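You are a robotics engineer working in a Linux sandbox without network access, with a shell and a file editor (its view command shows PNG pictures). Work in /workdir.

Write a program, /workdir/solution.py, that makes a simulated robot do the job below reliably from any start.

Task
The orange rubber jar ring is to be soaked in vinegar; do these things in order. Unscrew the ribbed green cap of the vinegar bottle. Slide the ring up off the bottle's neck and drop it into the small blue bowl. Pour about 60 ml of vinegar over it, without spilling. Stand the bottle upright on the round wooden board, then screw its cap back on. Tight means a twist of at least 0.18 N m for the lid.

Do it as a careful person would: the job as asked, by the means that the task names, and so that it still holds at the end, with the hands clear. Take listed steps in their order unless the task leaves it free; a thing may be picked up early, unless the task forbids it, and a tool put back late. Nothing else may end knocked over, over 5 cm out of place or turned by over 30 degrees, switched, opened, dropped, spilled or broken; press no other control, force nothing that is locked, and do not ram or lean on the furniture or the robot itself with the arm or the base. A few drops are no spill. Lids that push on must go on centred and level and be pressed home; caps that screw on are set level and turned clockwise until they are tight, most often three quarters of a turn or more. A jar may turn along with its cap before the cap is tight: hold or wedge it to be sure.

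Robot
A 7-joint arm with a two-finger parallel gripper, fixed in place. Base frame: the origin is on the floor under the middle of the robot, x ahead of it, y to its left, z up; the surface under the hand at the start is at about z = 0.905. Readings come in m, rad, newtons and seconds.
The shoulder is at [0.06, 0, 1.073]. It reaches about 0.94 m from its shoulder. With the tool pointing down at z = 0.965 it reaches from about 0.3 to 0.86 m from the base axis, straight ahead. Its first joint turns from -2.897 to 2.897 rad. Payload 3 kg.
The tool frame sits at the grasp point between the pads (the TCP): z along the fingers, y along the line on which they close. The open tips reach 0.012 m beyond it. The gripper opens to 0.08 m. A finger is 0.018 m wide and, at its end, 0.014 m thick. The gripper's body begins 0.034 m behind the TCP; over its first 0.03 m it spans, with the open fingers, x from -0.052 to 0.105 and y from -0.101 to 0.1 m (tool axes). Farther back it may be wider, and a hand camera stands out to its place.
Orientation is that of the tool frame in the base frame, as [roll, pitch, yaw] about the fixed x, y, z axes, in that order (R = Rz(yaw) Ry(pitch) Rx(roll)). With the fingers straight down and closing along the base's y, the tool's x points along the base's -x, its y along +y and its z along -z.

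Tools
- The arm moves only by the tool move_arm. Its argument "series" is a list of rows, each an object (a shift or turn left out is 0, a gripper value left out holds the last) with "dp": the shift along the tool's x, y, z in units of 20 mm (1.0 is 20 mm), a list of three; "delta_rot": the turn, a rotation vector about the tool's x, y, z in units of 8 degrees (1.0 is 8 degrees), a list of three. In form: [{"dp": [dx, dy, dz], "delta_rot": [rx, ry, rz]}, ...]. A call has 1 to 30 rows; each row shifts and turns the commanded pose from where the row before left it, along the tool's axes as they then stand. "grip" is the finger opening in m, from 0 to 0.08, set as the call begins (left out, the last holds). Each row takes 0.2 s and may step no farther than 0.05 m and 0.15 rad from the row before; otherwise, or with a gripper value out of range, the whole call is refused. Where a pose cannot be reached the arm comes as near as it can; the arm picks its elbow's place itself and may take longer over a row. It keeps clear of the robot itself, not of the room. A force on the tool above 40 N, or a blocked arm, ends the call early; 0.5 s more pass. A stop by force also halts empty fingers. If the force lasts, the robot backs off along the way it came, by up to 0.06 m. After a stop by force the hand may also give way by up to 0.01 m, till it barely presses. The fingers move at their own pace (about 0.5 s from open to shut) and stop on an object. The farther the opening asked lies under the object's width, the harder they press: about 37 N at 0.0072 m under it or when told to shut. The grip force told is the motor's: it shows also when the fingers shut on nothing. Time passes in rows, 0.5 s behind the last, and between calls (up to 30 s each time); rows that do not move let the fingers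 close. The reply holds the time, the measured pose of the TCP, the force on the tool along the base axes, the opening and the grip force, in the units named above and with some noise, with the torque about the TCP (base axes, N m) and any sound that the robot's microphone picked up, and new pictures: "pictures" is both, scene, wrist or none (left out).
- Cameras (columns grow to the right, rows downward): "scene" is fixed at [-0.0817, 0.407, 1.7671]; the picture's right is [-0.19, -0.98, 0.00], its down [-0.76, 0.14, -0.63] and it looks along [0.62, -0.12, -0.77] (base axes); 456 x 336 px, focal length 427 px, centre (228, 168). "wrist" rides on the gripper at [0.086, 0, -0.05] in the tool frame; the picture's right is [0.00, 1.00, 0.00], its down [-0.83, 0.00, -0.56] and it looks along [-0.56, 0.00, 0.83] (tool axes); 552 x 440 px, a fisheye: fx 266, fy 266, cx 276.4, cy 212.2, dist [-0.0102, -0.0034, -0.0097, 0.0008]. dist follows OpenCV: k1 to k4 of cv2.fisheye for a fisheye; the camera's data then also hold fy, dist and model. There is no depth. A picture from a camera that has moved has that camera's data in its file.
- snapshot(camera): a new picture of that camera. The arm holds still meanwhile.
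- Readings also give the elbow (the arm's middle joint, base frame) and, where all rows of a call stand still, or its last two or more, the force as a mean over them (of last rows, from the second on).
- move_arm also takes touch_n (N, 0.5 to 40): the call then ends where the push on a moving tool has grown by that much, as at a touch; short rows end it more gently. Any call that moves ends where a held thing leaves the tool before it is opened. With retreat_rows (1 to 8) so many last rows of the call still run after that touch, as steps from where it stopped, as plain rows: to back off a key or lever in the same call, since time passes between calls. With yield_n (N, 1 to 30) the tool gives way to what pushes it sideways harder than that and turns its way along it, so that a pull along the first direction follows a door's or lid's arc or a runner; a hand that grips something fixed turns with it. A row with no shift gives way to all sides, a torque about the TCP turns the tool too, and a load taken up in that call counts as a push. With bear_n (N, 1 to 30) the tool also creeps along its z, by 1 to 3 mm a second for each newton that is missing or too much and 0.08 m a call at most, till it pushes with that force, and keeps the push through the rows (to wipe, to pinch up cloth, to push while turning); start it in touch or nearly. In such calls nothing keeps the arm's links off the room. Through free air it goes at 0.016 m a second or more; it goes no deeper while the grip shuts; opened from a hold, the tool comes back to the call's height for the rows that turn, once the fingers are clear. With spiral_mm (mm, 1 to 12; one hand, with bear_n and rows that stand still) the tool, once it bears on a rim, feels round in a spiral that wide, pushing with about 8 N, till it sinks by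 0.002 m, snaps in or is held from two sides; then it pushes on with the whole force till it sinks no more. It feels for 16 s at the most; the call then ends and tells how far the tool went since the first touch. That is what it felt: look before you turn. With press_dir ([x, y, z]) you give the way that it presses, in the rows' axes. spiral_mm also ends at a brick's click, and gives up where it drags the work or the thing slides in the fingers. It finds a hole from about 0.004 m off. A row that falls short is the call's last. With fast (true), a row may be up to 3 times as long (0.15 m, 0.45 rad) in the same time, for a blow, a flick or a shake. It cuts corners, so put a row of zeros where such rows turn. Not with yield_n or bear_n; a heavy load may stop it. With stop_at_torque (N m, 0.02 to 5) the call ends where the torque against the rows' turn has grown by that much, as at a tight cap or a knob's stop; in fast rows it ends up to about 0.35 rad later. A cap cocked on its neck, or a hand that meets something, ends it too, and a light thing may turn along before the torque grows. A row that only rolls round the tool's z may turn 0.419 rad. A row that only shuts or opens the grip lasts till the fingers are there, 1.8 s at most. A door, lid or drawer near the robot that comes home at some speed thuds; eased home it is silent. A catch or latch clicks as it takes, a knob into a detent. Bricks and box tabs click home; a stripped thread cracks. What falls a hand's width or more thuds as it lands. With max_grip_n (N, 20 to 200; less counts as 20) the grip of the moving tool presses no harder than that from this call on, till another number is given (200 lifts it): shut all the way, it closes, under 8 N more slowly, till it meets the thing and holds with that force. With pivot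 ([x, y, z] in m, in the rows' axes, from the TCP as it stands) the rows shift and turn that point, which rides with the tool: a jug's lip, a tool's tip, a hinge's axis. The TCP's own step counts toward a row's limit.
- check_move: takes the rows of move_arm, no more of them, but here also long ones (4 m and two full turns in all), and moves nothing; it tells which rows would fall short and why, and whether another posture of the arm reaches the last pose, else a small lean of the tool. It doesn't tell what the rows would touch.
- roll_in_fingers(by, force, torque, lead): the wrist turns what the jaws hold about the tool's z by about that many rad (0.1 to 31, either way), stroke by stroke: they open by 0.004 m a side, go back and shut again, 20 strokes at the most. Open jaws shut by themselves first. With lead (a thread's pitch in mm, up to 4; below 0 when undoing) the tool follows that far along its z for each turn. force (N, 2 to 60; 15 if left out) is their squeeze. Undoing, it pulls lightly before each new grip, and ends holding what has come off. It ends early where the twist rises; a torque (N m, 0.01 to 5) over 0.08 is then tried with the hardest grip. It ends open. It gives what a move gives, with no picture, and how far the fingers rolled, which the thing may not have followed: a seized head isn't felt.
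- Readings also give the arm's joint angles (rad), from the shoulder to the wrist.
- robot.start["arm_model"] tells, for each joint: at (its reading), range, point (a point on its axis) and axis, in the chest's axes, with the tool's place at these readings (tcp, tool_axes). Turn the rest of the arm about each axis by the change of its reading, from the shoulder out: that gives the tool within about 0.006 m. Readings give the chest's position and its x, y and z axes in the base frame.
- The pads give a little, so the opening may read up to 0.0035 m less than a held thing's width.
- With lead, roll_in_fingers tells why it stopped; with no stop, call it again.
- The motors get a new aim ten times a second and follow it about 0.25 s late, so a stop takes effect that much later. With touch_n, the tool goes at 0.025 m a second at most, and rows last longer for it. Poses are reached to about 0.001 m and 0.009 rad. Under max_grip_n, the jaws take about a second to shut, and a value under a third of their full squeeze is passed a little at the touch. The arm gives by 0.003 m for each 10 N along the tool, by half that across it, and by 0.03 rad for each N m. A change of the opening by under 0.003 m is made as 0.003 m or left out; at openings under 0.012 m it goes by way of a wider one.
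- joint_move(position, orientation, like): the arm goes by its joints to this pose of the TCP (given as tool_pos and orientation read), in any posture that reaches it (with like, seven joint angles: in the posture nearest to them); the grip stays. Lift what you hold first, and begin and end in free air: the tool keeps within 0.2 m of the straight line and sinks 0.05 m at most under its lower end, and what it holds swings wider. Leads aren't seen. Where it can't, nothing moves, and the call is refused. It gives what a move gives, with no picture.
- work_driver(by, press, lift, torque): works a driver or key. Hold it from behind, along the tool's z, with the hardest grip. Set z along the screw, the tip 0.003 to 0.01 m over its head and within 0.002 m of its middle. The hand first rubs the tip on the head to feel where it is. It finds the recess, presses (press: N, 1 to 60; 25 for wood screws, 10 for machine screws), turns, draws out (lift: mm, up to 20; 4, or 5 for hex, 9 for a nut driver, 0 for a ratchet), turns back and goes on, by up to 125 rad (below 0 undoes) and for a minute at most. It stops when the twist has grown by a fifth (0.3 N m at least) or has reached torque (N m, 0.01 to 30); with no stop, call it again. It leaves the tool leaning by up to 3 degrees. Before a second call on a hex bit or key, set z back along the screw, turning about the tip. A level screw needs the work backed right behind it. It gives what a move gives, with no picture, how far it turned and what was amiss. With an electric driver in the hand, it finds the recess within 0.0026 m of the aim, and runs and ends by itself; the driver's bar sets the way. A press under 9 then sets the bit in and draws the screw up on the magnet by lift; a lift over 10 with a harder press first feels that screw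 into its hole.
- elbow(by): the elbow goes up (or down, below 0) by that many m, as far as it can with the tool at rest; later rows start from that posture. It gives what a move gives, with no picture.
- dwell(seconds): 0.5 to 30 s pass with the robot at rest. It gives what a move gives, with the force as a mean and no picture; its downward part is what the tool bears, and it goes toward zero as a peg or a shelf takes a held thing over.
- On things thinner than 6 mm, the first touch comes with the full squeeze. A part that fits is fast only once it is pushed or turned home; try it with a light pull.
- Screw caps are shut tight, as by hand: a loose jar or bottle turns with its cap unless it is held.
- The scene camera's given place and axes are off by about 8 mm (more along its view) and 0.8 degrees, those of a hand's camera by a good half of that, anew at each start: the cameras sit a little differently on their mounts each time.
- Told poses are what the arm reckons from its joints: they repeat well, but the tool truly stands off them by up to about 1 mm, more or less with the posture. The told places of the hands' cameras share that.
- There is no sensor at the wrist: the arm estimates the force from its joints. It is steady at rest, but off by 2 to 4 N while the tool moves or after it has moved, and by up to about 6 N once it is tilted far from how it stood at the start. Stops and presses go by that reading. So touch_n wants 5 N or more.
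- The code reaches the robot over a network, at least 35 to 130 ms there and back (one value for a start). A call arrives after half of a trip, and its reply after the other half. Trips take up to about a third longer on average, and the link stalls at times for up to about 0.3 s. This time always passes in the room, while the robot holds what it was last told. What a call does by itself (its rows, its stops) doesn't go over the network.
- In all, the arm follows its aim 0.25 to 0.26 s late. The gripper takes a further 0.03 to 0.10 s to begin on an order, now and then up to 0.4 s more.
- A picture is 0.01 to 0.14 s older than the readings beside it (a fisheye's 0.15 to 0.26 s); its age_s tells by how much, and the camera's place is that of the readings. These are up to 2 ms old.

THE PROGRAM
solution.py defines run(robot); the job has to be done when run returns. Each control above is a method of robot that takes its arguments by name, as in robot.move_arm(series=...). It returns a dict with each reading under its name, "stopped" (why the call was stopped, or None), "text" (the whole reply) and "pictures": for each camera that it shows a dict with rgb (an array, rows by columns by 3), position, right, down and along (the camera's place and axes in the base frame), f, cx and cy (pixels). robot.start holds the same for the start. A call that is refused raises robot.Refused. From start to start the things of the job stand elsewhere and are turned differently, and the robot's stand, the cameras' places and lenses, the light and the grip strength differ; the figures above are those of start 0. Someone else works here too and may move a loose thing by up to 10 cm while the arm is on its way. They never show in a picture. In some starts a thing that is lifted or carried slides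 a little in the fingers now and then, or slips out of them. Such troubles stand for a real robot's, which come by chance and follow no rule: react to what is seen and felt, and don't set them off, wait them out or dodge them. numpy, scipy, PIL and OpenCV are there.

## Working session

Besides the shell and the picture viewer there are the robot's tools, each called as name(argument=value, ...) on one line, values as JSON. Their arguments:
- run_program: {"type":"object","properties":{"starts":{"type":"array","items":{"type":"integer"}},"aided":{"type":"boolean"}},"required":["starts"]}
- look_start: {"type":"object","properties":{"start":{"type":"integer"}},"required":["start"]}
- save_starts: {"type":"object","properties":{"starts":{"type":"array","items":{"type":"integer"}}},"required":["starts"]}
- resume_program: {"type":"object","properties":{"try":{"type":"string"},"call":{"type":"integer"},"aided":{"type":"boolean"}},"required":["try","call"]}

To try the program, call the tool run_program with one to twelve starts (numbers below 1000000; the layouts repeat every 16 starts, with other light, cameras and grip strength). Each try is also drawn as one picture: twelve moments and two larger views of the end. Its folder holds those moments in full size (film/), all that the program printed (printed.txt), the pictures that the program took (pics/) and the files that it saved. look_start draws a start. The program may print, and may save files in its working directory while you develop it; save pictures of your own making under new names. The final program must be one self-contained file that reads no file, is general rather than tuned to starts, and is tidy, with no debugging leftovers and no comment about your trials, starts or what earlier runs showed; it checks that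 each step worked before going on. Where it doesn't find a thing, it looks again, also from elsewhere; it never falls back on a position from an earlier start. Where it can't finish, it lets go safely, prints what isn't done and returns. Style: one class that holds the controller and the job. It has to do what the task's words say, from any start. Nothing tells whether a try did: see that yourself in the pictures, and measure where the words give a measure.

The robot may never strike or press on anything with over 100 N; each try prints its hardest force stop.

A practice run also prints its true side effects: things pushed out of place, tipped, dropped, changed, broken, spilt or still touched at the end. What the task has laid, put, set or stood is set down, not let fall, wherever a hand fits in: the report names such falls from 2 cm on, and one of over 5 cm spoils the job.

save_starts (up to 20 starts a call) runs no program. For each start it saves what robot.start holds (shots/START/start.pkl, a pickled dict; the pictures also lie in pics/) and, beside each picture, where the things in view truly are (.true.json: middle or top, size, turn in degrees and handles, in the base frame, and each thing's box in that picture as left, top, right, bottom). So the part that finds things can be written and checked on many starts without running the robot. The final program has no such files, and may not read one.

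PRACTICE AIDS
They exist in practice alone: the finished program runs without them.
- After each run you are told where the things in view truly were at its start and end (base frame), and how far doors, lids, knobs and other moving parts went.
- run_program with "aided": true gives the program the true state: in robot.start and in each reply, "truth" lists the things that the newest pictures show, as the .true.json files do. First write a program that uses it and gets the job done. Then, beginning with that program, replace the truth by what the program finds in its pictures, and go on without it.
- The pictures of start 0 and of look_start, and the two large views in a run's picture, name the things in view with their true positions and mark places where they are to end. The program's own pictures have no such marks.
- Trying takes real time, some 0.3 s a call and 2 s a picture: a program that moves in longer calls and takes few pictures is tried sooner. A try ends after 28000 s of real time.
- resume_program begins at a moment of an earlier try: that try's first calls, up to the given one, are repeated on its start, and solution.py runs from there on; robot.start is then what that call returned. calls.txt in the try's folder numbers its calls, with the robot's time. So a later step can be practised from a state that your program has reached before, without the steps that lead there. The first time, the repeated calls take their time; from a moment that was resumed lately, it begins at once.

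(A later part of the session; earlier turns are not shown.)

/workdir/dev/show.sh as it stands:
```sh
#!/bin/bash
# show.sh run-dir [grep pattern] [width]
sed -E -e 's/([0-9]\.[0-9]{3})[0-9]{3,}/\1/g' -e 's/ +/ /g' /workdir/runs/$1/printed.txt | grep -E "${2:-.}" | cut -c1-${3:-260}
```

```bash
cd /workdir; for s in 10 7 3 12 4; do echo == $s; dev/show.sh 014_start$s 'screw|seated|>> (uncap|park|recap)|stood|move_arm' 215 | sed -e 's/rub\[.*//' ; done | head -190
```

```text
== 10
[9] 8.2s >> uncap [ 0.46 0.12 0.4 1.38 -0.04 1.66 -2.86] | p [0.4547 0.4251 1.2855] F [-0.8, -1.5, -0.5] T [0.25, -0.03, -0.03] w 0.0799 0.1 con[0.584, 0.641, 1.021] y-169 t0 lid[0.584, 0.641, 1.132] y-169 t0 
[15] 16.5s unscrew [35. 0.] -0.470 | p [0.5866 0.6413 1.1406] F [-3.0, 1.0, 30.3] T [-0.04, 0.04, -0.48] w 0.0308 29.8 con[0.587, 0.641, 1.022] y-140 t0 lid[0.587, 0.641, 1.133] y-135 t0 
[16] 18.3s unscrew [70. 0.] -0.455 | p [0.5869 0.6408 1.1411] F [-3.8, -2.1, 30.1] T [0.26, 0.18, -0.19] w 0.0308 30.0 con[0.587, 0.64, 1.022] y-135 t0 lid[0.587, 0.64, 1.133] y-100 t0 
[17] 19.2s unscrew [80. 0.] -0.385 | p [0.5868 0.6406 1.1413] F [-5.2, -0.7, 32.2] T [0.12, 0.16, -0.2] w 0.0308 29.6 con[0.587, 0.64, 1.022] y-135 t0 lid[0.588, 0.64, 1.133] y-90 t0 
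[24] 28.5s unscrew [35. 0.] -0.248 | p [0.586 0.6408 1.1415] F [-5.1, -3.5, 30.7] T [0.01, 0.0, -0.24] w 0.0308 29.1 con[0.588, 0.641, 1.022] y-135 t1 lid[0.589, 0.642, 1.133] y-56 t0 
[25] 30.3s unscrew [70. 0.] -0.546 | p [0.5874 0.6397 1.142 ] F [-4.7, -4.0, 29.2] T [0.32, 0.15, -0.29] w 0.0308 30.2 con[0.588, 0.641, 1.022] y-134 t0 lid[0.589, 0.642, 1.134] y-21 t0 
[26] 31.2s unscrew [80. 0.] -0.763 | p [0.5877 0.6398 1.1421] F [-5.8, -3.8, 31.3] T [0.18, 0.44, -0.28] w 0.0308 29.8 con[0.588, 0.641, 1.022] y-134 t0 lid[0.589, 0.642, 1.134] y-11 t0 
[33] 40.7s unscrew [35. 0.] -0.283 | p [0.5861 0.64 1.1421] F [-4.4, -4.0, 30.5] T [-0.09, 0.18, -0.25] w 0.0308 29.7 con[0.589, 0.641, 1.022] y-133 t1 lid[0.589, 0.642, 1.134] y24 t1 
[34] 42.4s unscrew [70. 0.] -0.510 | p [0.5867 0.6395 1.143 ] F [-3.7, -3.9, 28.6] T [0.24, 0.17, -0.26] w 0.0308 30.0 con[0.588, 0.641, 1.022] y-133 t1 lid[0.589, 0.642, 1.135] y59 t1 
[35] 43.4s unscrew [80. 0.] -0.590 | p [0.5873 0.6385 1.1428] F [-3.6, -3.7, 30.6] T [0.53, 0.33, -0.16] w 0.0308 30.7 con[0.588, 0.641, 1.022] y-133 t0 lid[0.589, 0.641, 1.135] y69 t1 
[42] 53.0s unscrew [35. 0.] -0.319 | p [0.5872 0.641 1.1432] F [-5.3, -4.4, 29.4] T [-0.03, 0.14, -0.26] w 0.0308 29.7 con[0.589, 0.641, 1.022] y-132 t1 lid[0.59, 0.642, 1.135] y105 t1 
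[43] 54.8s unscrew [70. 0.] -0.474 | p [0.5875 0.6398 1.1438] F [-4.8, -4.7, 30.7] T [0.22, 0.11, -0.29] w 0.0308 30.1 con[0.589, 0.641, 1.022] y-132 t0 lid[0.589, 0.642, 1.136] y139 t1 
[44] 55.7s unscrew [80. 0.] -0.452 | p [0.5881 0.6392 1.1439] F [-4.8, -5.5, 30.2] T [0.2, 0.2, -0.21] w 0.0308 29.9 con[0.589, 0.641, 1.022] y-131 t0 lid[0.589, 0.642, 1.136] y149 t0 
[51] 65.2s unscrew [35. 0.] -0.426 | p [0.5869 0.6419 1.1435] F [-4.6, -4.1, 28.8] T [0.08, 0.33, -0.16] w 0.0308 30.2 con[0.589, 0.641, 1.022] y-131 t1 lid[0.59, 0.643, 1.136] y-175 t1 
[52] 67.0s unscrew [70. 0.] -0.622 | p [0.589 0.6402 1.1438] F [-4.6, -4.6, 30.3] T [0.19, 0.31, -0.25] w 0.0308 29.7 con[0.59, 0.641, 1.022] y-130 t1 lid[0.591, 0.643, 1.136] y-140 t1 
[53] 68.1s unscrew [80. 0.] -0.601 | p [0.5888 0.6394 1.1438] F [-4.5, -4.1, 29.1] T [0.35, 0.22, -0.31] w 0.0308 30.2 con[0.59, 0.641, 1.022] y-129 t1 lid[0.59, 0.642, 1.136] y-130 t1 
[60] 78.0s unscrew [35. 35.] -0.112 | p [0.5867 0.641 1.1442] F [-4.0, -3.8, 28.7] T [-0.1, 0.03, -0.18] w 0.0305 30.3 con[0.59, 0.641, 1.022] y-129 t1 lid[0.592, 0.643, 1.136] y-94 t1 
[61] 80.2s unscrew [80. 80.] -0.276 | p [0.5872 0.6372 1.1446] F [-0.1, -2.6, 9.4] T [0.27, -0.08, -0.31] w 0.0305 30.0 con[0.589, 0.641, 1.022] y-128 t0 lid[0.589, 0.642, 1.136] y-50 t1 
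[68] 91.8s unscrew [ 80. 160.] 0.103 | p [0.5861 0.6392 1.1456] F [-1.7, -3.4, 9.9] T [0.12, -0.29, -0.16] w 0.0305 29.9 con[0.589, 0.642, 1.022] y-128 t1 lid[0.588, 0.644, 1.136] y30 t1 
[75] 102.8s unscrew [ 80. 240.] -0.268 | p [0.5862 0.6394 1.1464] F [-1.7, -3.3, 9.0] T [0.04, -0.14, -0.4] w 0.0305 30.4 con[0.589, 0.642, 1.022] y-127 t1 lid[0.588, 0.645, 1.136] y109 t1 
[82] 114.5s unscrew [ 80. 320.] -0.185 | p [0.586 0.6386 1.1469] F [-0.6, -2.2, 9.3] T [-0.08, -0.03, -0.23] w 0.0305 30.3 con[0.589, 0.642, 1.022] y-127 t1 lid[0.588, 0.643, 1.136] y-172 t1 
[89] 125.4s unscrew [ 55.573 375.573] -0.264 | p [0.5862 0.6395 1.1477] F [-2.8, -3.5, 10.9] T [0.01, 0.01, -0.25] w 0.0305 29.9 con[0.59, 0.642, 1.022] y-126 t1 lid[0.59, 0.644, 1.136] y-117 t0 
[93] 128.8s >> park_cap [ 0.16 0.52 0.89 1.5 -0.57 0.55 -2.92] | p [0.5612 0.6081 1.2144] F [-1.1, -1.1, 0.8] T [0.03, 0.04, -0.11] w 0.0305 29.5 con[0.59, 0.64, 1.021] y-126 t0 lid[0.565, 0.612, 1.203] y-117 t0 rub
 [98] move_arm stopped in row 1: the force on the tool changed by as much as was asked; the commanded pose now lies on the row's line, as far along as the tool got
 [110] move_arm stopped in row 6: the held thing left the tool; the commanded pose is now the measured one
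 [175] move_arm stopped in row 1: the force on the tool changed by as much as was asked; the commanded pose now lies on the row's line, as far along as the tool got
[175] 213.2s stood [ 0.0003 -0.0002 -0.0002] | p [0.6787 0.3379 1.0338] F [-2.2, -2.2, 1.0] T [-0.43, 0.16, -0.03] w 0.0651 30.5 con[0.68, 0.341, 1.036] y-138 t0 lid[0.494, 0.422, 0.914] y133 t0 
[182] 221.2s >> recap [0.74 0.05 0.24 1.95 0.54 1.23 1.29] | p [0.3034 0.5117 1.1054] F [-0.3, -1.1, -1.9] T [0.14, 0.05, -0.03] w 0.0799 0.1 con[0.68, 0.341, 1.035] y-138 t0 lid[0.494, 0.422, 0.914] y133 t0 
 [195] move_arm stopped in row 1: the force on the tool changed by as much as was asked; the commanded pose now lies on the row's line, as far along as the tool got
[195] 236.5s seated [-0.0006 0.0004 0.0029] | p [0.6794 0.3414 1.1558] F [-0.5, -0.8, -1.2] T [0.24, 0.05, -0.19] w 0.0305 30.0 con[0.68, 0.341, 1.035] y-138 t0 lid[0.68, 0.341, 1.149] y-143 t0 
[197] 238.9s screw 35.0 -0.115 [-0.0002 0.0003 0.0024] | p [0.6798 0.3413 1.1553] F [-0.9, 0.2, 7.9] T [-0.01, 0.05, -0.11] w 0.0305 30.0 con[0.68, 0.341, 1.035] y-138 t0 lid[0.68, 0.341, 1.149] y-178 t0 
[199] 240.7s screw 70.0 -0.084 [-0.0006 0.0004 0.0021] | p [0.6794 0.3414 1.155 ] F [-0.2, -0.4, 9.3] T [-0.01, -0.07, -0.09] w 0.0305 29.8 con[0.68, 0.341, 1.035] y-138 t0 lid[0.68, 0.341, 1.149] y147 t0 
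[201] 242.5s screw 105.0 0.037 [-0.0007 0.0002 0.0016] | p [0.6793 0.3412 1.1545] F [-1.1, -0.5, 11.3] T [-0.13, 0.1, 0.01] w 0.0305 30.0 con[0.68, 0.341, 1.035] y-138 t0 lid[0.679, 0.341, 1.148] y112 t0 
[203] 244.3s screw 140.0 0.044 [-0.0006 0.0002 0.0013] | p [0.6794 0.3412 1.1542] F [0.1, -1.3, 9.1] T [-0.02, 0.16, 0.02] w 0.0305 30.2 con[0.679, 0.341, 1.035] y-138 t0 lid[0.679, 0.341, 1.148] y77 t0 
[211] 255.5s screw 175.0 -0.105 [-0.0007 0.0011 0.0008] | p [0.6793 0.3421 1.1537] F [-1.4, -3.4, 26.3] T [0.0, 0.1, -0.09] w 0.0308 29.9 con[0.68, 0.341, 1.035] y-139 t0 lid[0.68, 0.342, 1.147] y42 t0 
[213] 257.3s screw 210.0 -0.072 [-0.0004 0.0007 0.0004] | p [0.6796 0.3417 1.1533] F [0.1, -1.9, 26.8] T [0.01, 0.01, -0.07] w 0.0308 30.0 con[0.68, 0.341, 1.035] y-139 t0 lid[0.68, 0.341, 1.147] y7 t0 
[215] 259.1s screw 244.999 0.031 [-0.0004 0.0009 0. ] | p [0.6796 0.3419 1.1529] F [-1.2, -2.6, 27.9] T [-0.14, -0.1, 0.01] w 0.0308 30.0 con[0.68, 0.342, 1.035] y-139 t0 lid[0.68, 0.342, 1.147] y-27 t0 
[217] 260.9s screw 280.0 0.245 [-0.0004 0.0018 -0.0007] | p [0.6796 0.3428 1.1522] F [0.3, -1.2, 28.9] T [-0.09, 0.11, 0.22] w 0.0308 29.6 con[0.68, 0.343, 1.035] y-146 t0 lid[0.68, 0.343, 1.146] y-62 t0 
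[225] 271.9s screw 315.0 0.126 [-0.0004 0.0014 -0.0013] | p [0.6796 0.3424 1.1516] F [-0.2, -1.6, 28.6] T [0.0, 0.02, 0.13] w 0.0308 29.9 con[0.681, 0.344, 1.035] y179 t0 lid[0.681, 0.344, 1.146] y-96 t0 
[227] 273.7s screw 350.0 0.318 [ 0.0003 0.0018 -0.0012] | p [0.6803 0.3428 1.1517] F [0.0, -2.2, 27.6] T [-0.06, -0.27, 0.29] w 0.0308 30.1 con[0.682, 0.343, 1.035] y144 t0 lid[0.682, 0.343, 1.146] y-131 t0 
[229] 275.5s screw 384.999 0.309 [ 0.0002 0.001 -0.0016] | p [0.6802 0.342 1.1513] F [1.7, -2.4, 29.4] T [-0.11, -0.02, 0.29] w 0.0308 30.1 con[0.683, 0.341, 1.035] y109 t0 lid[0.682, 0.341, 1.146] y-166 t0 
[231] 277.3s screw 420.0 0.249 [-0.0001 0.0008 -0.0017] | p [0.6799 0.3418 1.1512] F [-1.4, -1.4, 29.8] T [-0.22, -0.06, 0.23] w 0.0308 30.4 con[0.681, 0.34, 1.035] y74 t0 lid[0.681, 0.34, 1.146] y159 t0 
[239] 288.3s screw 455.0 0.120 [ 0. 0.0013 -0.0018] | p [0.68 0.3423 1.1511] F [-1.5, -0.1, 28.3] T [0.06, 0.02, 0.13] w 0.0308 30.0 con[0.68, 0.341, 1.035] y41 t0 lid[0.68, 0.341, 1.146] y126 t0 
[241] 290.1s screw 489.999 0.186 [-0.0002 0.0015 -0.002 ] | p [0.6798 0.3425 1.1509] F [-1.9, -0.7, 26.5] T [-0.11, -0.09, 0.16] w 0.0308 30.4 con[0.68, 0.342, 1.035] y7 t0 lid[0.68, 0.342, 1.146] y91 t0 
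[243] 291.9s screw 525.0 0.169 [ 0.0003 0.0022 -0.0024] | p [0.6803 0.3432 1.1505] F [-0.3, -0.4, 27.5] T [0.05, -0.04, 0.18] w 0.0308 30.0 con[0.68, 0.343, 1.035] y-26 t0 lid[0.68, 0.343, 1.146] y58 t0 
[245] 293.7s screw 560.0 0.290 [ 0.0002 0.0011 -0.0027] | p [0.6802 0.3421 1.1502] F [0.3, -1.5, 27.1] T [-0.2, 0.03, 0.26] w 0.0308 30.1 con[0.681, 0.342, 1.035] y-61 t0 lid[0.68, 0.342, 1.146] y24 t0 
== 7
[9] 7.0s >> uncap [-0.07 0.11 0.08 1.38 -0. 1.66 -2.88] | p [ 0.6403 -0.0014 1.2852] F [-0.7, 0.6, -0.3] T [-0.16, -0.26, 0.08] w 0.0802 0.0 con[0.622, 0.069, 1.021] y131 t0 lid[0.622, 0.069, 1.132] y131 t0 
[15] 18.2s unscrew [35. 35.] -0.079 | p [0.6225 0.0691 1.1359] F [-0.8, 1.5, 30.2] T [-0.03, -0.1, -0.08] w 0.0308 31.2 con[0.622, 0.068, 1.021] y134 t0 lid[0.622, 0.068, 1.133] y160 t0 
[16] 21.0s unscrew [200. 200.] 0.100 | p [0.6212 0.0691 1.1377] F [-2.6, 1.6, 10.8] T [-0.15, 0.03, 0.1] w 0.0308 30.9 con[0.622, 0.068, 1.022] y135 t0 lid[0.623, 0.068, 1.135] y-35 t0 
[23] 30.8s unscrew [175.573 375.573] 0.119 | p [0.6217 0.0696 1.1384] F [-1.4, 0.0, 9.9] T [0.03, -0.03, 0.12] w 0.0308 30.9 con[0.622, 0.068, 1.021] y135 t0 lid[0.622, 0.068, 1.136] y140 t1 
[27] 34.2s >> park_cap [ 0.04 -0.12 0.08 1.86 0.01 1.4 -2.37] | p [0.5814 0.0646 1.2054] F [-0.8, 0.8, 0.4] T [-0.13, -0.11, 0.13] w 0.0308 30.9 con[0.622, 0.068, 1.021] y135 t0 lid[0.582, 0.064, 1.203] y140 t0 
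 [32] move_arm stopped in row 1: the force on the tool changed by as much as was asked; the commanded pose now lies on the row's line, as far along as the tool got
 [103] move_arm the forearm leant on something, up to 4 N
 [104] move_arm stopped in row 1: the force on the tool changed by as much as was asked; the commanded pose now lies on the row's line, as far along as the tool got
[104] 118.0s stood [ 0.0005 -0.0004 0. ] | p [ 0.7306 -0.2952 1.034 ] F [-1.3, 1.9, -3.8] T [-0.39, 0.11, 0.06] w 0.0638 31.8 con[0.734, -0.295, 1.035] y64 t0 lid[0.719, -0.089, 0.914] y150 t0 
 [107] move_arm the forearm leant on something, up to 8 N
[111] 127.1s >> recap [ 0.49 0.33 -0.33 1.62 0.67 1.2 1.5 ] | p [0.6995 0.2203 1.105 ] F [-1.4, 0.7, 0.8] T [-0.12, -0.29, -0.05] w 0.0802 0.0 con[0.734, -0.295, 1.035] y64 t0 lid[0.719, -0.089, 0.914] y150 t0 
 [125] move_arm stopped in row 1: the force on the tool changed by as much as was asked; the commanded pose now lies on the row's line, as far along as the tool got
[125] 144.1s seated [0.0004 0.0003 0.0161] | p [ 0.7344 -0.2947 1.1698] F [-0.8, 0.7, 0.3] T [0.03, -0.16, 0.24] w 0.0308 30.4 con[0.734, -0.295, 1.035] y64 t0 lid[0.734, -0.296, 1.161] y-106 t0 
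[127] 146.5s screw 35.0 0.266 [0.0022 0.0012 0.0042] | p [ 0.7362 -0.2938 1.1579] F [-1.8, 1.0, 6.2] T [-0.11, -0.01, 0.23] w 0.0308 30.8 con[0.735, -0.295, 1.035] y64 t0 lid[0.736, -0.295, 1.149] y-141 t0 
[129] 148.3s screw 70.0 0.131 [0.0022 0.0009 0.0037] | p [ 0.7362 -0.2941 1.1574] F [-0.7, 0.9, 8.9] T [-0.06, -0.31, 0.17] w 0.0308 31.4 con[0.735, -0.295, 1.035] y63 t0 lid[0.736, -0.295, 1.149] y-176 t0 
[131] 150.2s screw 105.0 0.103 [0.0021 0.0006 0.0033] | p [ 0.7361 -0.2944 1.157 ] F [-0.6, 1.6, 9.0] T [-0.42, -0.1, 0.08] w 0.0308 31.2 con[0.735, -0.296, 1.035] y63 t0 lid[0.736, -0.295, 1.148] y149 t0 
[133] 151.8s screw 130.0 -0.001 [0.0026 0.0008 0.0031] | p [ 0.7366 -0.2942 1.1568] F [-0.9, 1.2, 10.5] T [-0.4, -0.05, 0.02] w 0.0308 31.2 con[0.736, -0.295, 1.035] y63 t0 lid[0.736, -0.295, 1.148] y124 t0 
[141] 162.3s screw 165.000 0.112 [0.0011 0.0012 0.0029] | p [ 0.7351 -0.2938 1.1566] F [-3.1, 0.7, 26.6] T [-0.24, -0.23, 0.03] w 0.0308 30.7 con[0.736, -0.295, 1.035] y63 t0 lid[0.736, -0.295, 1.148] y89 t0 
[143] 164.3s screw 200.0 0.160 [0.0018 0.001 0.002 ] | p [ 0.7358 -0.294 1.1557] F [-1.9, 0.5, 25.1] T [-0.29, -0.13, 0.1] w 0.0308 30.9 con[0.736, -0.295, 1.035] y62 t0 lid[0.736, -0.295, 1.147] y54 t0 
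[145] 166.1s screw 235.0 0.243 [0.0021 0.0017 0.0015] | p [ 0.7361 -0.2933 1.1552] F [-1.7, 0.3, 29.9] T [-0.25, 0.0, 0.21] w 0.0308 31.4 con[0.736, -0.295, 1.035] y62 t0 lid[0.736, -0.295, 1.147] y19 t0 
[147] 167.8s screw 260.0 0.149 [0.0019 0.0021 0.001 ] | p [ 0.7359 -0.2929 1.1547] F [-1.1, 0.8, 29.2] T [-0.41, -0.03, 0.16] w 0.0308 31.0 con[0.736, -0.295, 1.035] y62 t0 lid[0.736, -0.295, 1.147] y-6 t0 
[155] 178.9s screw 295.0 0.468 [0.0015 0.0027 0.0003] | p [ 0.7355 -0.2923 1.154 ] F [-3.5, 1.8, 28.0] T [-0.17, -0.12, 0.41] w 0.0308 31.2 con[0.737, -0.294, 1.035] y56 t0 lid[0.738, -0.294, 1.146] y-41 t0 
[157] 180.7s screw 330.000 0.532 [ 0.002 0.001 -0.0002] | p [ 0.736 -0.294 1.1535] F [0.1, 0.5, 29.2] T [-0.31, 0.0, 0.44] w 0.0308 31.3 con[0.738, -0.296, 1.035] y29 t0 lid[0.738, -0.296, 1.146] y-75 t0 
[159] 182.6s screw 365.0 0.425 [ 0.0023 0.0022 -0.0002] | p [ 0.7363 -0.2928 1.1535] F [-0.8, 0.2, 29.6] T [-0.25, -0.03, 0.4] w 0.0308 30.6 con[0.737, -0.296, 1.035] y-6 t0 lid[0.737, -0.296, 1.146] y-110 t0 
[161] 184.2s screw 390.0 0.365 [ 0.0028 0.0026 -0.0005] | p [ 0.7368 -0.2924 1.1532] F [-1.2, 0.4, 28.4] T [-0.38, -0.19, 0.43] w 0.0308 31.1 con[0.736, -0.296, 1.035] y-30 t0 lid[0.737, -0.296, 1.146] y-134 t0 
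[169] 195.3s screw 425.0 0.304 [ 0.0023 0.0027 -0.0011] | p [ 0.7363 -0.2923 1.1526] F [0.9, 1.0, 26.4] T [-0.1, -0.01, 0.27] w 0.0308 31.2 con[0.738, -0.294, 1.035] y-64 t0 lid[0.738, -0.294, 1.146] y-168 t0 
[171] 197.2s screw 460.0 0.465 [ 0.0022 0.0022 -0.0013] | p [ 0.7362 -0.2928 1.1524] F [0.8, 0.9, 28.0] T [-0.3, 0.09, 0.36] w 0.0308 31.3 con[0.738, -0.295, 1.035] y-99 t0 lid[0.737, -0.295, 1.146] y157 t0 
[173] 199.0s screw 495.000 0.444 [ 0.0035 0.0023 -0.0016] | p [ 0.7375 -0.2927 1.1521] F [-1.4, 0.3, 29.8] T [-0.52, -0.35, 0.48] w 0.0308 30.4 con[0.738, -0.295, 1.035] y-132 t0 lid[0.738, -0.295, 1.146] y123 t0 ru
[175] 200.7s screw 520.0 0.392 [ 0.0026 0.0023 -0.0018] | p [ 0.7366 -0.2927 1.1519] F [-1.6, 0.3, 28.6] T [-0.32, -0.23, 0.47] w 0.0308 30.9 con[0.736, -0.296, 1.035] y-157 t0 lid[0.736, -0.295, 1.146] y99 t0 
== 3
[9] 8.6s >> uncap [ 0.47 0.11 0.36 1.38 -0.04 1.65 -2.86] | p [0.4638 0.4167 1.2852] F [-1.3, -0.6, -0.9] T [0.15, -0.26, -0.12] w 0.0799 0.0 con[0.547, 0.622, 1.021] y172 t0 lid[0.547, 0.622, 1.132] y172 t0 
[15] 17.0s unscrew [35. 35.] -0.173 | p [0.5492 0.6228 1.1406] F [-2.8, -0.9, 31.8] T [0.02, -0.14, -0.22] w 0.0307 26.8 con[0.549, 0.623, 1.021] y-155 t0 lid[0.55, 0.623, 1.132] y-153 t0 
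[16] 19.2s unscrew [80. 80.] 0.000 | p [0.5492 0.6189 1.1408] F [0.7, -0.4, 9.2] T [0.2, -0.23, -0.14] w 0.0307 27.1 con[0.549, 0.619, 1.021] y-110 t0 lid[0.549, 0.619, 1.132] y-108 t0 
[23] 30.3s unscrew [ 80. 160.] -0.173 | p [0.5475 0.6213 1.1411] F [-0.3, -2.2, 12.0] T [0.03, 0.05, -0.13] w 0.0307 26.8 con[0.549, 0.624, 1.021] y-30 t0 lid[0.549, 0.624, 1.132] y-28 t0 
< truncated lines 83-88 >
..., 0.618, 1.133] y-96 t0 
[64] 91.9s unscrew [ 80. 160.] -0.187 | p [0.5496 0.6224 1.1407] F [-3.2, -1.9, 10.0] T [0.23, 0.01, -0.14] w 0.031 27.5 con[0.55, 0.624, 1.022] y-25 t0 lid[0.55, 0.624, 1.133] y-17 t0 
[71] 103.6s unscrew [ 80. 240.] 0.071 | p [0.5517 0.6218 1.1403] F [0.7, -0.5, 11.0] T [0.11, -0.29, -0.13] w 0.031 27.3 con[0.552, 0.622, 1.021] y55 t0 lid[0.552, 0.622, 1.133] y63 t0 
[78] 115.1s unscrew [ 80. 320.] -0.152 | p [0.5512 0.6212 1.1403] F [-1.8, -2.1, 11.0] T [0.12, -0.13, -0.23] w 0.031 27.1 con[0.552, 0.624, 1.022] y134 t0 lid[0.552, 0.624, 1.133] y142 t0 
[85] 125.3s unscrew [ 55.573 375.573] 0.263 | p [0.5509 0.6204 1.14 ] F [0.0, -1.4, 10.7] T [-0.44, -0.41, -0.21] w 0.031 27.0 con[0.552, 0.622, 1.022] y-171 t0 lid[0.553, 0.622, 1.133] y-163 t0 
 [89] move_arm stopped in row 1: the force on the tool changed by as much as was asked; the commanded pose now lies on the row's line, as far along as the tool got
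[97] 140.2s unscrew [35. 35.] -0.141 | p [0.5521 0.6213 1.14 ] F [-1.1, 3.5, 30.5] T [-0.06, -0.39, -0.35] w 0.0307 27.2 con[0.552, 0.621, 1.022] y-140 t0 lid[0.552, 0.621, 1.133] y-128 t0 
[98] 142.4s unscrew [80. 80.] -0.096 | p [0.5525 0.618 1.1401] F [-1.3, -1.2, 11.8] T [0.08, -0.14, -0.19] w 0.0307 27.4 con[0.552, 0.617, 1.022] y-99 t0 lid[0.552, 0.617, 1.133] y-83 t0 
[105] 154.2s unscrew [ 80. 160.] -0.282 | p [0.5506 0.6205 1.1402] F [0.0, 0.7, 10.7] T [0.24, 0.05, -0.2] w 0.0307 26.9 con[0.552, 0.623, 1.022] y-33 t0 lid[0.551, 0.623, 1.133] y-3 t0 
[112] 165.4s unscrew [ 80. 240.] -0.105 | p [0.551 0.621 1.1413] F [-0.7, 0.9, 12.7] T [0.29, -0.13, -0.15] w 0.0307 27.1 con[0.552, 0.623, 1.022] y-32 t0 lid[0.551, 0.622, 1.134] y76 t0 
[119] 176.5s unscrew [ 80. 320.] -0.006 | p [0.551 0.6209 1.1421] F [1.3, 1.0, 12.4] T [0.15, -0.16, -0.1] w 0.0307 26.8 con[0.552, 0.622, 1.022] y-32 t0 lid[0.552, 0.622, 1.135] y155 t0 
[126] 187.4s unscrew [ 55.573 375.573] -0.053 | p [0.5508 0.621 1.1432] F [-2.6, -1.7, 9.5] T [0.15, -0.32, -0.18] w 0.0307 26.8 con[0.552, 0.622, 1.022] y-32 t0 lid[0.552, 0.622, 1.135] y-150 t0 
 [130] move_arm stopped in row 1: the force on the tool changed by as much as was asked; the commanded pose now lies on the row's line, as far along as the tool got
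[139] 203.0s unscrew [35. 35.] -0.028 | p [0.5525 0.622 1.1399] F [-3.7, -0.4, 30.2] T [-0.08, -0.11, -0.13] w 0.031 27.1 con[0.551, 0.621, 1.022] y-32 t0 lid[0.552, 0.622, 1.136] y-115 t0 
[140] 205.1s unscrew [80. 80.] -0.102 | p [0.5525 0.6193 1.1405] F [-0.3, 1.2, 10.7] T [0.34, -0.03, -0.06] w 0.031 27.5 con[0.551, 0.62, 1.022] y-32 t1 lid[0.552, 0.619, 1.136] y-71 t0 
[147] 216.1s unscrew [ 80. 160.] -0.085 | p [0.5517 0.6214 1.1404] F [-3.0, -0.7, 10.1] T [0.13, -0.23, -0.24] w 0.031 26.8 con[0.551, 0.621, 1.022] y-32 t0 lid[0.552, 0.621, 1.136] y9 t0 
[154] 226.9s unscrew [ 80. 240.] -0.148 | p [0.5524 0.621 1.1406] F [-2.5, -0.3, 11.7] T [0.07, -0.11, -0.22] w 0.031 27.7 con[0.551, 0.62, 1.022] y-32 t0 lid[0.552, 0.62, 1.136] y89 t0 
[161] 238.5s unscrew [ 80. 320.] -0.156 | p [0.5523 0.6214 1.1405] F [-2.1, -0.4, 10.5] T [0.13, -0.01, -0.14] w 0.031 26.6 con[0.551, 0.62, 1.022] y-31 t0 lid[0.552, 0.62, 1.136] y170 t0 
[168] 249.3s unscrew [ 55.573 375.573] -0.107 | p [0.5523 0.6209 1.1402] F [-2.2, 0.8, 11.5] T [0.03, -0.14, -0.18] w 0.031 26.9 con[0.551, 0.621, 1.022] y-31 t0 lid[0.552, 0.62, 1.136] y-135 t0 
[172] 252.6s >> park_cap [ 0.05 0.46 1.02 1.58 -0.61 0.68 -2.81] | p [0.5291 0.5888 1.2056] F [0.8, 0.0, -0.6] T [0.15, -0.12, -0.04] w 0.031 27.2 con[0.551, 0.621, 1.021] y-31 t0 lid[0.529, 0.588, 1.202] y-135 t0 r
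== 12
[9] 6.3s >> uncap [ 0.75 0.06 0.2 1.44 -0.01 1.64 -2.35] | p [0.3926 0.4567 1.2849] F [-0.5, -0.6, 0.5] T [-0.01, 0.12, -0.22] w 0.0801 0.1 con[0.291, 0.408, 1.021] y116 t0 lid[0.291, 0.408, 1.132] y116 t0 
[15] 16.4s unscrew [35. 35.] -0.212 | p [0.292 0.4086 1.1371] F [-1.5, -2.1, 31.8] T [0.04, 0.14, -0.21] w 0.0306 36.5 con[0.292, 0.408, 1.021] y120 t0 lid[0.292, 0.408, 1.133] y147 t0 
[16] 19.1s unscrew [200. 200.] -0.210 | p [0.2915 0.4079 1.1389] F [-1.6, -2.3, 12.1] T [0.12, 0.25, -0.21] w 0.0306 36.1 con[0.292, 0.408, 1.021] y120 t0 lid[0.292, 0.408, 1.135] y-47 t0 
[23] 29.3s unscrew [175.573 375.573] -0.189 | p [0.2919 0.4082 1.1398] F [0.2, -0.3, 10.4] T [-0.05, -0.13, -0.19] w 0.0306 36.0 con[0.292, 0.408, 1.022] y121 t0 lid[0.291, 0.407, 1.136] y129 t1 
[27] 32.6s >> park_cap [ 0.96 -0.42 0.08 2.15 0.03 1.4 -2.65] | p [0.272 0.3732 1.207 ] F [-0.6, -0.6, 0.0] T [-0.04, 0.09, -0.22] w 0.0306 36.6 con[0.292, 0.408, 1.021] y121 t0 lid[0.271, 0.372, 1.203] y129 t1 
 [32] move_arm stopped in row 1: the force on the tool changed by as much as was asked; the commanded pose now lies on the row's line, as far along as the tool got
 [111] move_arm stopped in row 1: the force on the tool changed by as much as was asked; the commanded pose now lies on the row's line, as far along as the tool got
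[111] 118.8s stood [0.0001 0.0003 0. ] | p [0.4603 0.3117 1.034 ] F [0.0, -2.9, -4.6] T [-0.53, -0.07, -0.05] w 0.0654 35.9 con[0.462, 0.309, 1.036] y98 t0 lid[0.563, 0.482, 0.914] y62 t0 
[117] 125.4s >> recap [ 0.83 0.42 0.33 1.57 -0.58 0.8 -2.23] | p [0.4257 0.6541 1.1049] F [-1.6, -0.5, -0.7] T [-0.09, -0.33, -0.3] w 0.0795 0.1 con[0.463, 0.309, 1.035] y98 t0 lid[0.563, 0.482, 0.914] y62 t0 
 [131] move_arm stopped in row 1: the force on the tool changed by as much as was asked; the commanded pose now lies on the row's line, as far along as the tool got
[131] 139.1s seated [0. 0.0001 0.0025] | p [0.463 0.3091 1.154 ] F [1.2, -1.1, 0.2] T [-0.14, 0.04, -0.14] w 0.0306 35.8 con[0.462, 0.309, 1.035] y98 t0 lid[0.462, 0.309, 1.149] y86 t0 
[133] 141.5s screw 35.0 -0.140 [ 0.0003 -0.0006 0.0022] | p [0.4633 0.3084 1.1537] F [-2.6, -0.5, 10.2] T [-0.32, 0.23, -0.14] w 0.0306 36.1 con[0.463, 0.309, 1.035] y98 t0 lid[0.463, 0.309, 1.149] y51 t0 
[135] 143.3s screw 70.0 -0.071 [-0.0002 -0.0003 0.0016] | p [0.4628 0.3087 1.1531] F [-2.0, -1.7, 6.7] T [-0.23, 0.23, -0.07] w 0.0306 35.5 con[0.462, 0.309, 1.035] y98 t0 lid[0.463, 0.309, 1.149] y16 t0 
[137] 145.1s screw 105.0 -0.171 [-0.0002 0.0001 0.0012] | p [0.4628 0.3091 1.1527] F [-2.7, 1.0, 10.3] T [0.02, 0.28, -0.17] w 0.0306 36.2 con[0.463, 0.309, 1.035] y97 t0 lid[0.463, 0.31, 1.148] y-18 t0 
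[139] 146.9s screw 140.0 -0.120 [-0.0005 0.0013 0.0008] | p [0.4625 0.3103 1.1523] F [-2.1, 0.5, 9.6] T [0.02, 0.02, -0.12] w 0.0306 36.4 con[0.463, 0.31, 1.035] y97 t0 lid[0.463, 0.31, 1.148] y-53 t0 
[141] 148.7s screw 175.0 0.022 [0.0002 0.0007 0.0005] | p [0.4632 0.3097 1.152 ] F [-2.8, -0.8, 28.1] T [-0.07, -0.21, 0.02] w 0.0306 36.1 con[0.464, 0.309, 1.035] y97 t0 lid[0.464, 0.309, 1.147] y-88 t0 
[143] 150.3s screw 200.0 -0.043 [-0.0001 0.0006 0.0001] | p [0.4629 0.3096 1.1516] F [-0.5, -0.2, 28.5] T [-0.39, 0.01, -0.05] w 0.0306 35.9 con[0.464, 0.309, 1.035] y97 t0 lid[0.464, 0.308, 1.147] y-113 t0 
[151] 160.3s screw 235.0 -0.207 [ 0.001 0.0001 -0.0003] | p [0.464 0.3091 1.1512] F [-1.9, -0.2, 26.9] T [-0.3, 0.26, -0.21] w 0.0306 36.4 con[0.463, 0.309, 1.035] y96 t0 lid[0.463, 0.309, 1.147] y-148 t0 
[153] 162.1s screw 270.0 0.029 [ 0.0001 -0.0002 -0.0007] | p [0.4631 0.3088 1.1508] F [-0.4, -0.4, 27.8] T [-0.14, 0.35, 0.03] w 0.0306 36.0 con[0.463, 0.309, 1.035] y96 t0 lid[0.463, 0.309, 1.146] y177 t0 
[155] 163.9s screw 305.0 0.171 [ 0.0008 0.0003 -0.0009] | p [0.4638 0.3093 1.1506] F [-0.4, 0.0, 27.5] T [-0.09, -0.05, 0.17] w 0.0306 35.8 con[0.464, 0.309, 1.035] y66 t0 lid[0.464, 0.309, 1.146] y143 t0 
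[157] 165.7s screw 340.0 0.039 [ 0.0009 0.0003 -0.0009] | p [0.4639 0.3093 1.1506] F [1.4, -2.3, 26.8] T [0.02, 0.05, 0.04] w 0.0306 35.8 con[0.465, 0.309, 1.035] y32 t0 lid[0.465, 0.309, 1.146] y108 t0 
[159] 167.5s screw 375.0 0.152 [ 0.0009 0.0001 -0.001 ] | p [0.4639 0.3091 1.1505] F [0.4, -1.7, 28.9] T [-0.14, -0.09, 0.15] w 0.0306 35.6 con[0.465, 0.308, 1.035] y-3 t0 lid[0.465, 0.308, 1.146] y73 t0 
[161] 169.2s screw 400.0 0.063 [ 0.0009 0.0001 -0.001 ] | p [0.4639 0.3091 1.1505] F [-0.3, -1.4, 27.8] T [-0.2, 0.04, 0.06] w 0.0306 36.5 con[0.465, 0.308, 1.035] y-27 t0 lid[0.465, 0.308, 1.146] y49 t0 
[169] 178.9s screw 435.0 0.023 [ 0.0011 0.0001 -0.0008] | p [0.4641 0.3091 1.1507] F [-0.3, -2.4, 28.2] T [-0.27, -0.05, 0.02] w 0.0309 35.6 con[0.465, 0.307, 1.035] y-61 t0 lid[0.465, 0.308, 1.146] y15 t0 
[171] 180.7s screw 470.0 0.061 [ 0.001 -0.0001 -0.0009] | p [0.464 0.3089 1.1506] F [-0.1, -3.6, 28.0] T [-0.07, -0.07, 0.06] w 0.0309 35.7 con[0.465, 0.307, 1.035] y-96 t0 lid[0.464, 0.307, 1.146] y-20 t0 
[173] 182.5s screw 505.000 0.121 [ 0.0008 0.0003 -0.001 ] | p [0.4638 0.3093 1.1505] F [-2.4, -1.2, 27.6] T [-0.01, -0.34, 0.12] w 0.0309 35.8 con[0.463, 0.308, 1.035] y-131 t0 lid[0.463, 0.308, 1.146] y-54 t0 
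[175] 184.3s screw 540.0 0.012 [ 0.0008 0.0003 -0.0012] | p [0.4638 0.3093 1.1503] F [-0.1, -1.6, 28.2] T [-0.11, -0.08, 0.01] w 0.0309 35.8 con[0.463, 0.308, 1.035] y-165 t0 lid[0.463, 0.308, 1.146] y-89 t0 
[177] 186.1s screw 575.000 0.161 [ 0.0015 0.0003 -0.0012] | p [0.4645 0.3093 1.1503] F [-0.4, -0.7, 30.4] T [-0.05, -0.1, 0.16] w 0.0309 36.3 con[0.463, 0.309, 1.035] y161 t0 lid[0.464, 0.309, 1.146] y-123 t0 
[179] 187.8s screw 600.0 0.151 [ 0.0012 -0.0001 -0.0013] | p [0.4642 0.3089 1.1502] F [0.1, -1.8, 26.9] T [-0.09, -0.17, 0.15] w 0.0309 35.9 con[0.463, 0.309, 1.035] y136 t0 lid[0.463, 0.309, 1.146] y-148 t0 
== 4
[9] 7.5s >> uncap [ 0.5 0.11 0.33 1.39 -0.03 1.65 -2.86] | p [0.4664 0.4135 1.2842] F [-1.3, 0.2, -2.1] T [-0.05, 0.1, 0.0] w 0.0801 0.0 con[0.537, 0.457, 1.021] y174 t0 lid[0.537, 0.457, 1.132] y174 t0 
[15] 18.8s unscrew [35. 35.] 0.007 | p [0.5375 0.4574 1.1379] F [1.3, -0.4, 28.3] T [-0.15, 0.31, 0.01] w 0.0306 33.1 con[0.537, 0.457, 1.021] y177 t0 lid[0.537, 0.457, 1.133] y-152 t0 
[16] 21.6s unscrew [200. 200.] 0.060 | p [0.5372 0.4571 1.1398] F [-0.2, -0.8, 9.3] T [-0.17, 0.05, 0.06] w 0.0306 32.8 con[0.537, 0.457, 1.021] y177 t0 lid[0.537, 0.457, 1.135] y13 t0 
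[23] 32.5s unscrew [175.573 375.573] -0.030 | p [0.5375 0.4571 1.1405] F [1.2, 0.4, 9.1] T [0.05, 0.25, -0.03] w 0.0306 33.2 con[0.537, 0.457, 1.022] y177 t0 lid[0.537, 0.457, 1.136] y-171 t0 
[27] 36.1s >> park_cap [ 0.46 0.21 0.35 1.47 -0.07 1.48 -2.58] | p [0.509 0.4298 1.2052] F [-0.3, 0.8, -1.2] T [-0.06, 0.15, 0.02] w 0.0306 32.6 con[0.537, 0.457, 1.021] y177 t0 lid[0.508, 0.43, 1.201] y-171 t0 
 [32] move_arm stopped in row 1: the force on the tool changed by as much as was asked; the commanded pose now lies on the row's line, as far along as the tool got
 [45] move_arm stopped in row 6: the held thing left the tool; the commanded pose is now the measured one
 [107] move_arm stopped in row 1: the force on the tool changed by as much as was asked; the commanded pose now lies on the row's line, as far along as the tool got
[107] 126.0s stood [0. 0.0005 0.0001] | p [0.6716 0.3725 1.0341] F [-1.1, 2.4, -7.0] T [0.3, 0.29, -0.39] w 0.0636 32.9 con[0.672, 0.375, 1.035] y155 t0 lid[0.431, 0.613, 0.914] y-166 t0 
[114] 134.7s >> recap [ 0.6 -0.03 0.39 2.06 0.58 1.2 1.28] | p [0.2761 0.4969 1.1043] F [-0.7, 1.4, -1.5] T [-0.11, 0.19, -0.03] w 0.0798 0.0 con[0.662, 0.372, 1.035] y160 t0 lid[0.431, 0.613, 0.914] y-166 t0 
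 [129] move_arm stopped in row 1: the force on the tool changed by as much as was asked; the commanded pose now lies on the row's line, as far along as the tool got
[129] 152.0s seated [0.0002 0.0006 0.0149] | p [0.6622 0.3726 1.1678] F [-0.8, -0.8, -1.5] T [0.13, 0.06, 0.03] w 0.0309 32.7 con[0.662, 0.372, 1.035] y160 t0 lid[0.662, 0.373, 1.161] y-73 t0 
[131] 154.6s screw 35.0 -0.012 [0.0003 0.002 0.0033] | p [0.6623 0.374 1.1562] F [-1.9, -1.5, 11.3] T [0.06, 0.36, 0.05] w 0.0309 33.2 con[0.662, 0.374, 1.035] y156 t0 lid[0.662, 0.375, 1.149] y-108 t0 
[133] 156.6s screw 70.0 -0.211 [-0.0001 0.0029 0.0031] | p [0.6619 0.3749 1.156 ] F [-2.0, -0.9, 8.5] T [0.2, 0.09, -0.17] w 0.0309 32.6 con[0.662, 0.374, 1.036] y156 t0 lid[0.663, 0.375, 1.149] y-143 t1 
[135] 158.5s screw 105.0 -0.029 [0.0006 0.0023 0.0026] | p [0.6626 0.3743 1.1555] F [-1.2, -0.1, 11.7] T [-0.04, -0.22, -0.03] w 0.0309 33.2 con[0.663, 0.374, 1.036] y155 t0 lid[0.663, 0.374, 1.148] y-178 t1 
[137] 160.5s screw 140.0 0.026 [0.0003 0.0028 0.0022] | p [0.6623 0.3748 1.1551] F [-1.3, -0.9, 8.7] T [-0.08, 0.05, 0.01] w 0.0309 32.9 con[0.662, 0.374, 1.035] y155 t0 lid[0.663, 0.374, 1.148] y146 t0 
[145] 172.7s screw 175.0 -0.026 [-0.0002 0.0017 0.0018] | p [0.6618 0.3737 1.1547] F [-2.3, -1.4, 27.3] T [0.02, 0.22, 0.01] w 0.0306 32.9 con[0.662, 0.375, 1.035] y154 t0 lid[0.662, 0.375, 1.147] y111 t0 
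[147] 174.8s screw 210.0 0.066 [-0.0008 0.0022 0.0011] | p [0.6612 0.3742 1.154 ] F [-4.5, -3.4, 27.6] T [-0.05, -0.09, 0.05] w 0.0306 33.1 con[0.663, 0.375, 1.035] y154 t0 lid[0.663, 0.375, 1.147] y76 t0 
[149] 176.8s screw 244.999 0.026 [-0.0013 0.0022 0.0006] | p [0.6607 0.3742 1.1535] F [-3.1, 1.5, 24.6] T [-0.29, -0.31, -0.02] w 0.0306 32.4 con[0.663, 0.374, 1.035] y154 t0 lid[0.663, 0.374, 1.147] y41 t0 
[151] 178.9s screw 280.0 0.297 [-0.001 0.0032 0.0001] | p [0.661 0.3752 1.153 ] F [-2.2, 1.1, 30.0] T [-0.31, 0.04, 0.25] w 0.0306 32.8 con[0.663, 0.374, 1.035] y152 t0 lid[0.663, 0.374, 1.146] y6 t0 
[159] 190.7s screw 315.0 0.142 [-0.001 0.0019 -0.0007] | p [0.661 0.3739 1.1522] F [-0.2, -0.9, 28.8] T [0.18, 0.35, 0.22] w 0.0309 32.8 con[0.662, 0.376, 1.035] y128 t0 lid[0.662, 0.376, 1.146] y-26 t0 
[161] 192.7s screw 350.0 0.236 [-0.0005 0.002 -0.0009] | p [0.6615 0.374 1.152 ] F [0.8, -0.6, 27.6] T [0.2, 0.2, 0.29] w 0.0309 32.5 con[0.664, 0.375, 1.035] y94 t0 lid[0.664, 0.375, 1.146] y-60 t0 
[163] 194.7s screw 384.999 0.292 [-0.0005 0.0021 -0.0013] | p [0.6615 0.3741 1.1516] F [1.9, -2.4, 28.3] T [0.09, 0.02, 0.31] w 0.0306 32.7 con[0.664, 0.373, 1.035] y61 t0 lid[0.664, 0.373, 1.146] y-93 t0 
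[165] 196.8s screw 420.0 0.429 [-0.0002 0.0014 -0.0015] | p [0.6618 0.3734 1.1514] F [1.4, -0.8, 28.2] T [-0.37, 0.06, 0.37] w 0.0306 32.0 con[0.664, 0.371, 1.035] y27 t0 lid[0.664, 0.371, 1.146] y-127 t0 
[173] 208.9s screw 455.0 0.132 [-0.0005 0.0018 -0.0025] | p [0.6615 0.3738 1.1504] F [0.8, 1.3, 27.1] T [-0.07, 0.16, 0.15] w 0.0309 32.5 con[0.661, 0.373, 1.035] y-7 t0 lid[0.661, 0.373, 1.146] y-161 t0 
[175] 210.9s screw 489.999 0.236 [ 0.0002 0.0024 -0.0026] | p [0.6622 0.3744 1.1503] F [-1.3, 0.1, 28.4] T [0.13, 0.0, 0.26] w 0.0309 33.3 con[0.661, 0.374, 1.035] y-41 t0 lid[0.661, 0.374, 1.146] y165 t0 
[177] 212.9s screw 525.0 0.254 [ 0.0001 0.0022 -0.0029] | p [0.6621 0.3742 1.15 ] F [-1.6, -3.2, 28.3] T [0.02, -0.07, 0.26] w 0.0309 32.9 con[0.661, 0.374, 1.035] y-75 t0 lid[0.661, 0.374, 1.146] y131 t0 
[179] 214.8s screw 560.0 0.427 [-0.0005 0.0015 -0.0032] | p [0.6615 0.3735 1.1497] F [-1.9, 0.3, 27.3] T [-0.37, -0.04, 0.38] w 0.0312 33.2 con[0.661, 0.374, 1.035] y-109 t0 lid[0.661, 0.374, 1.146] y97 t0 
```

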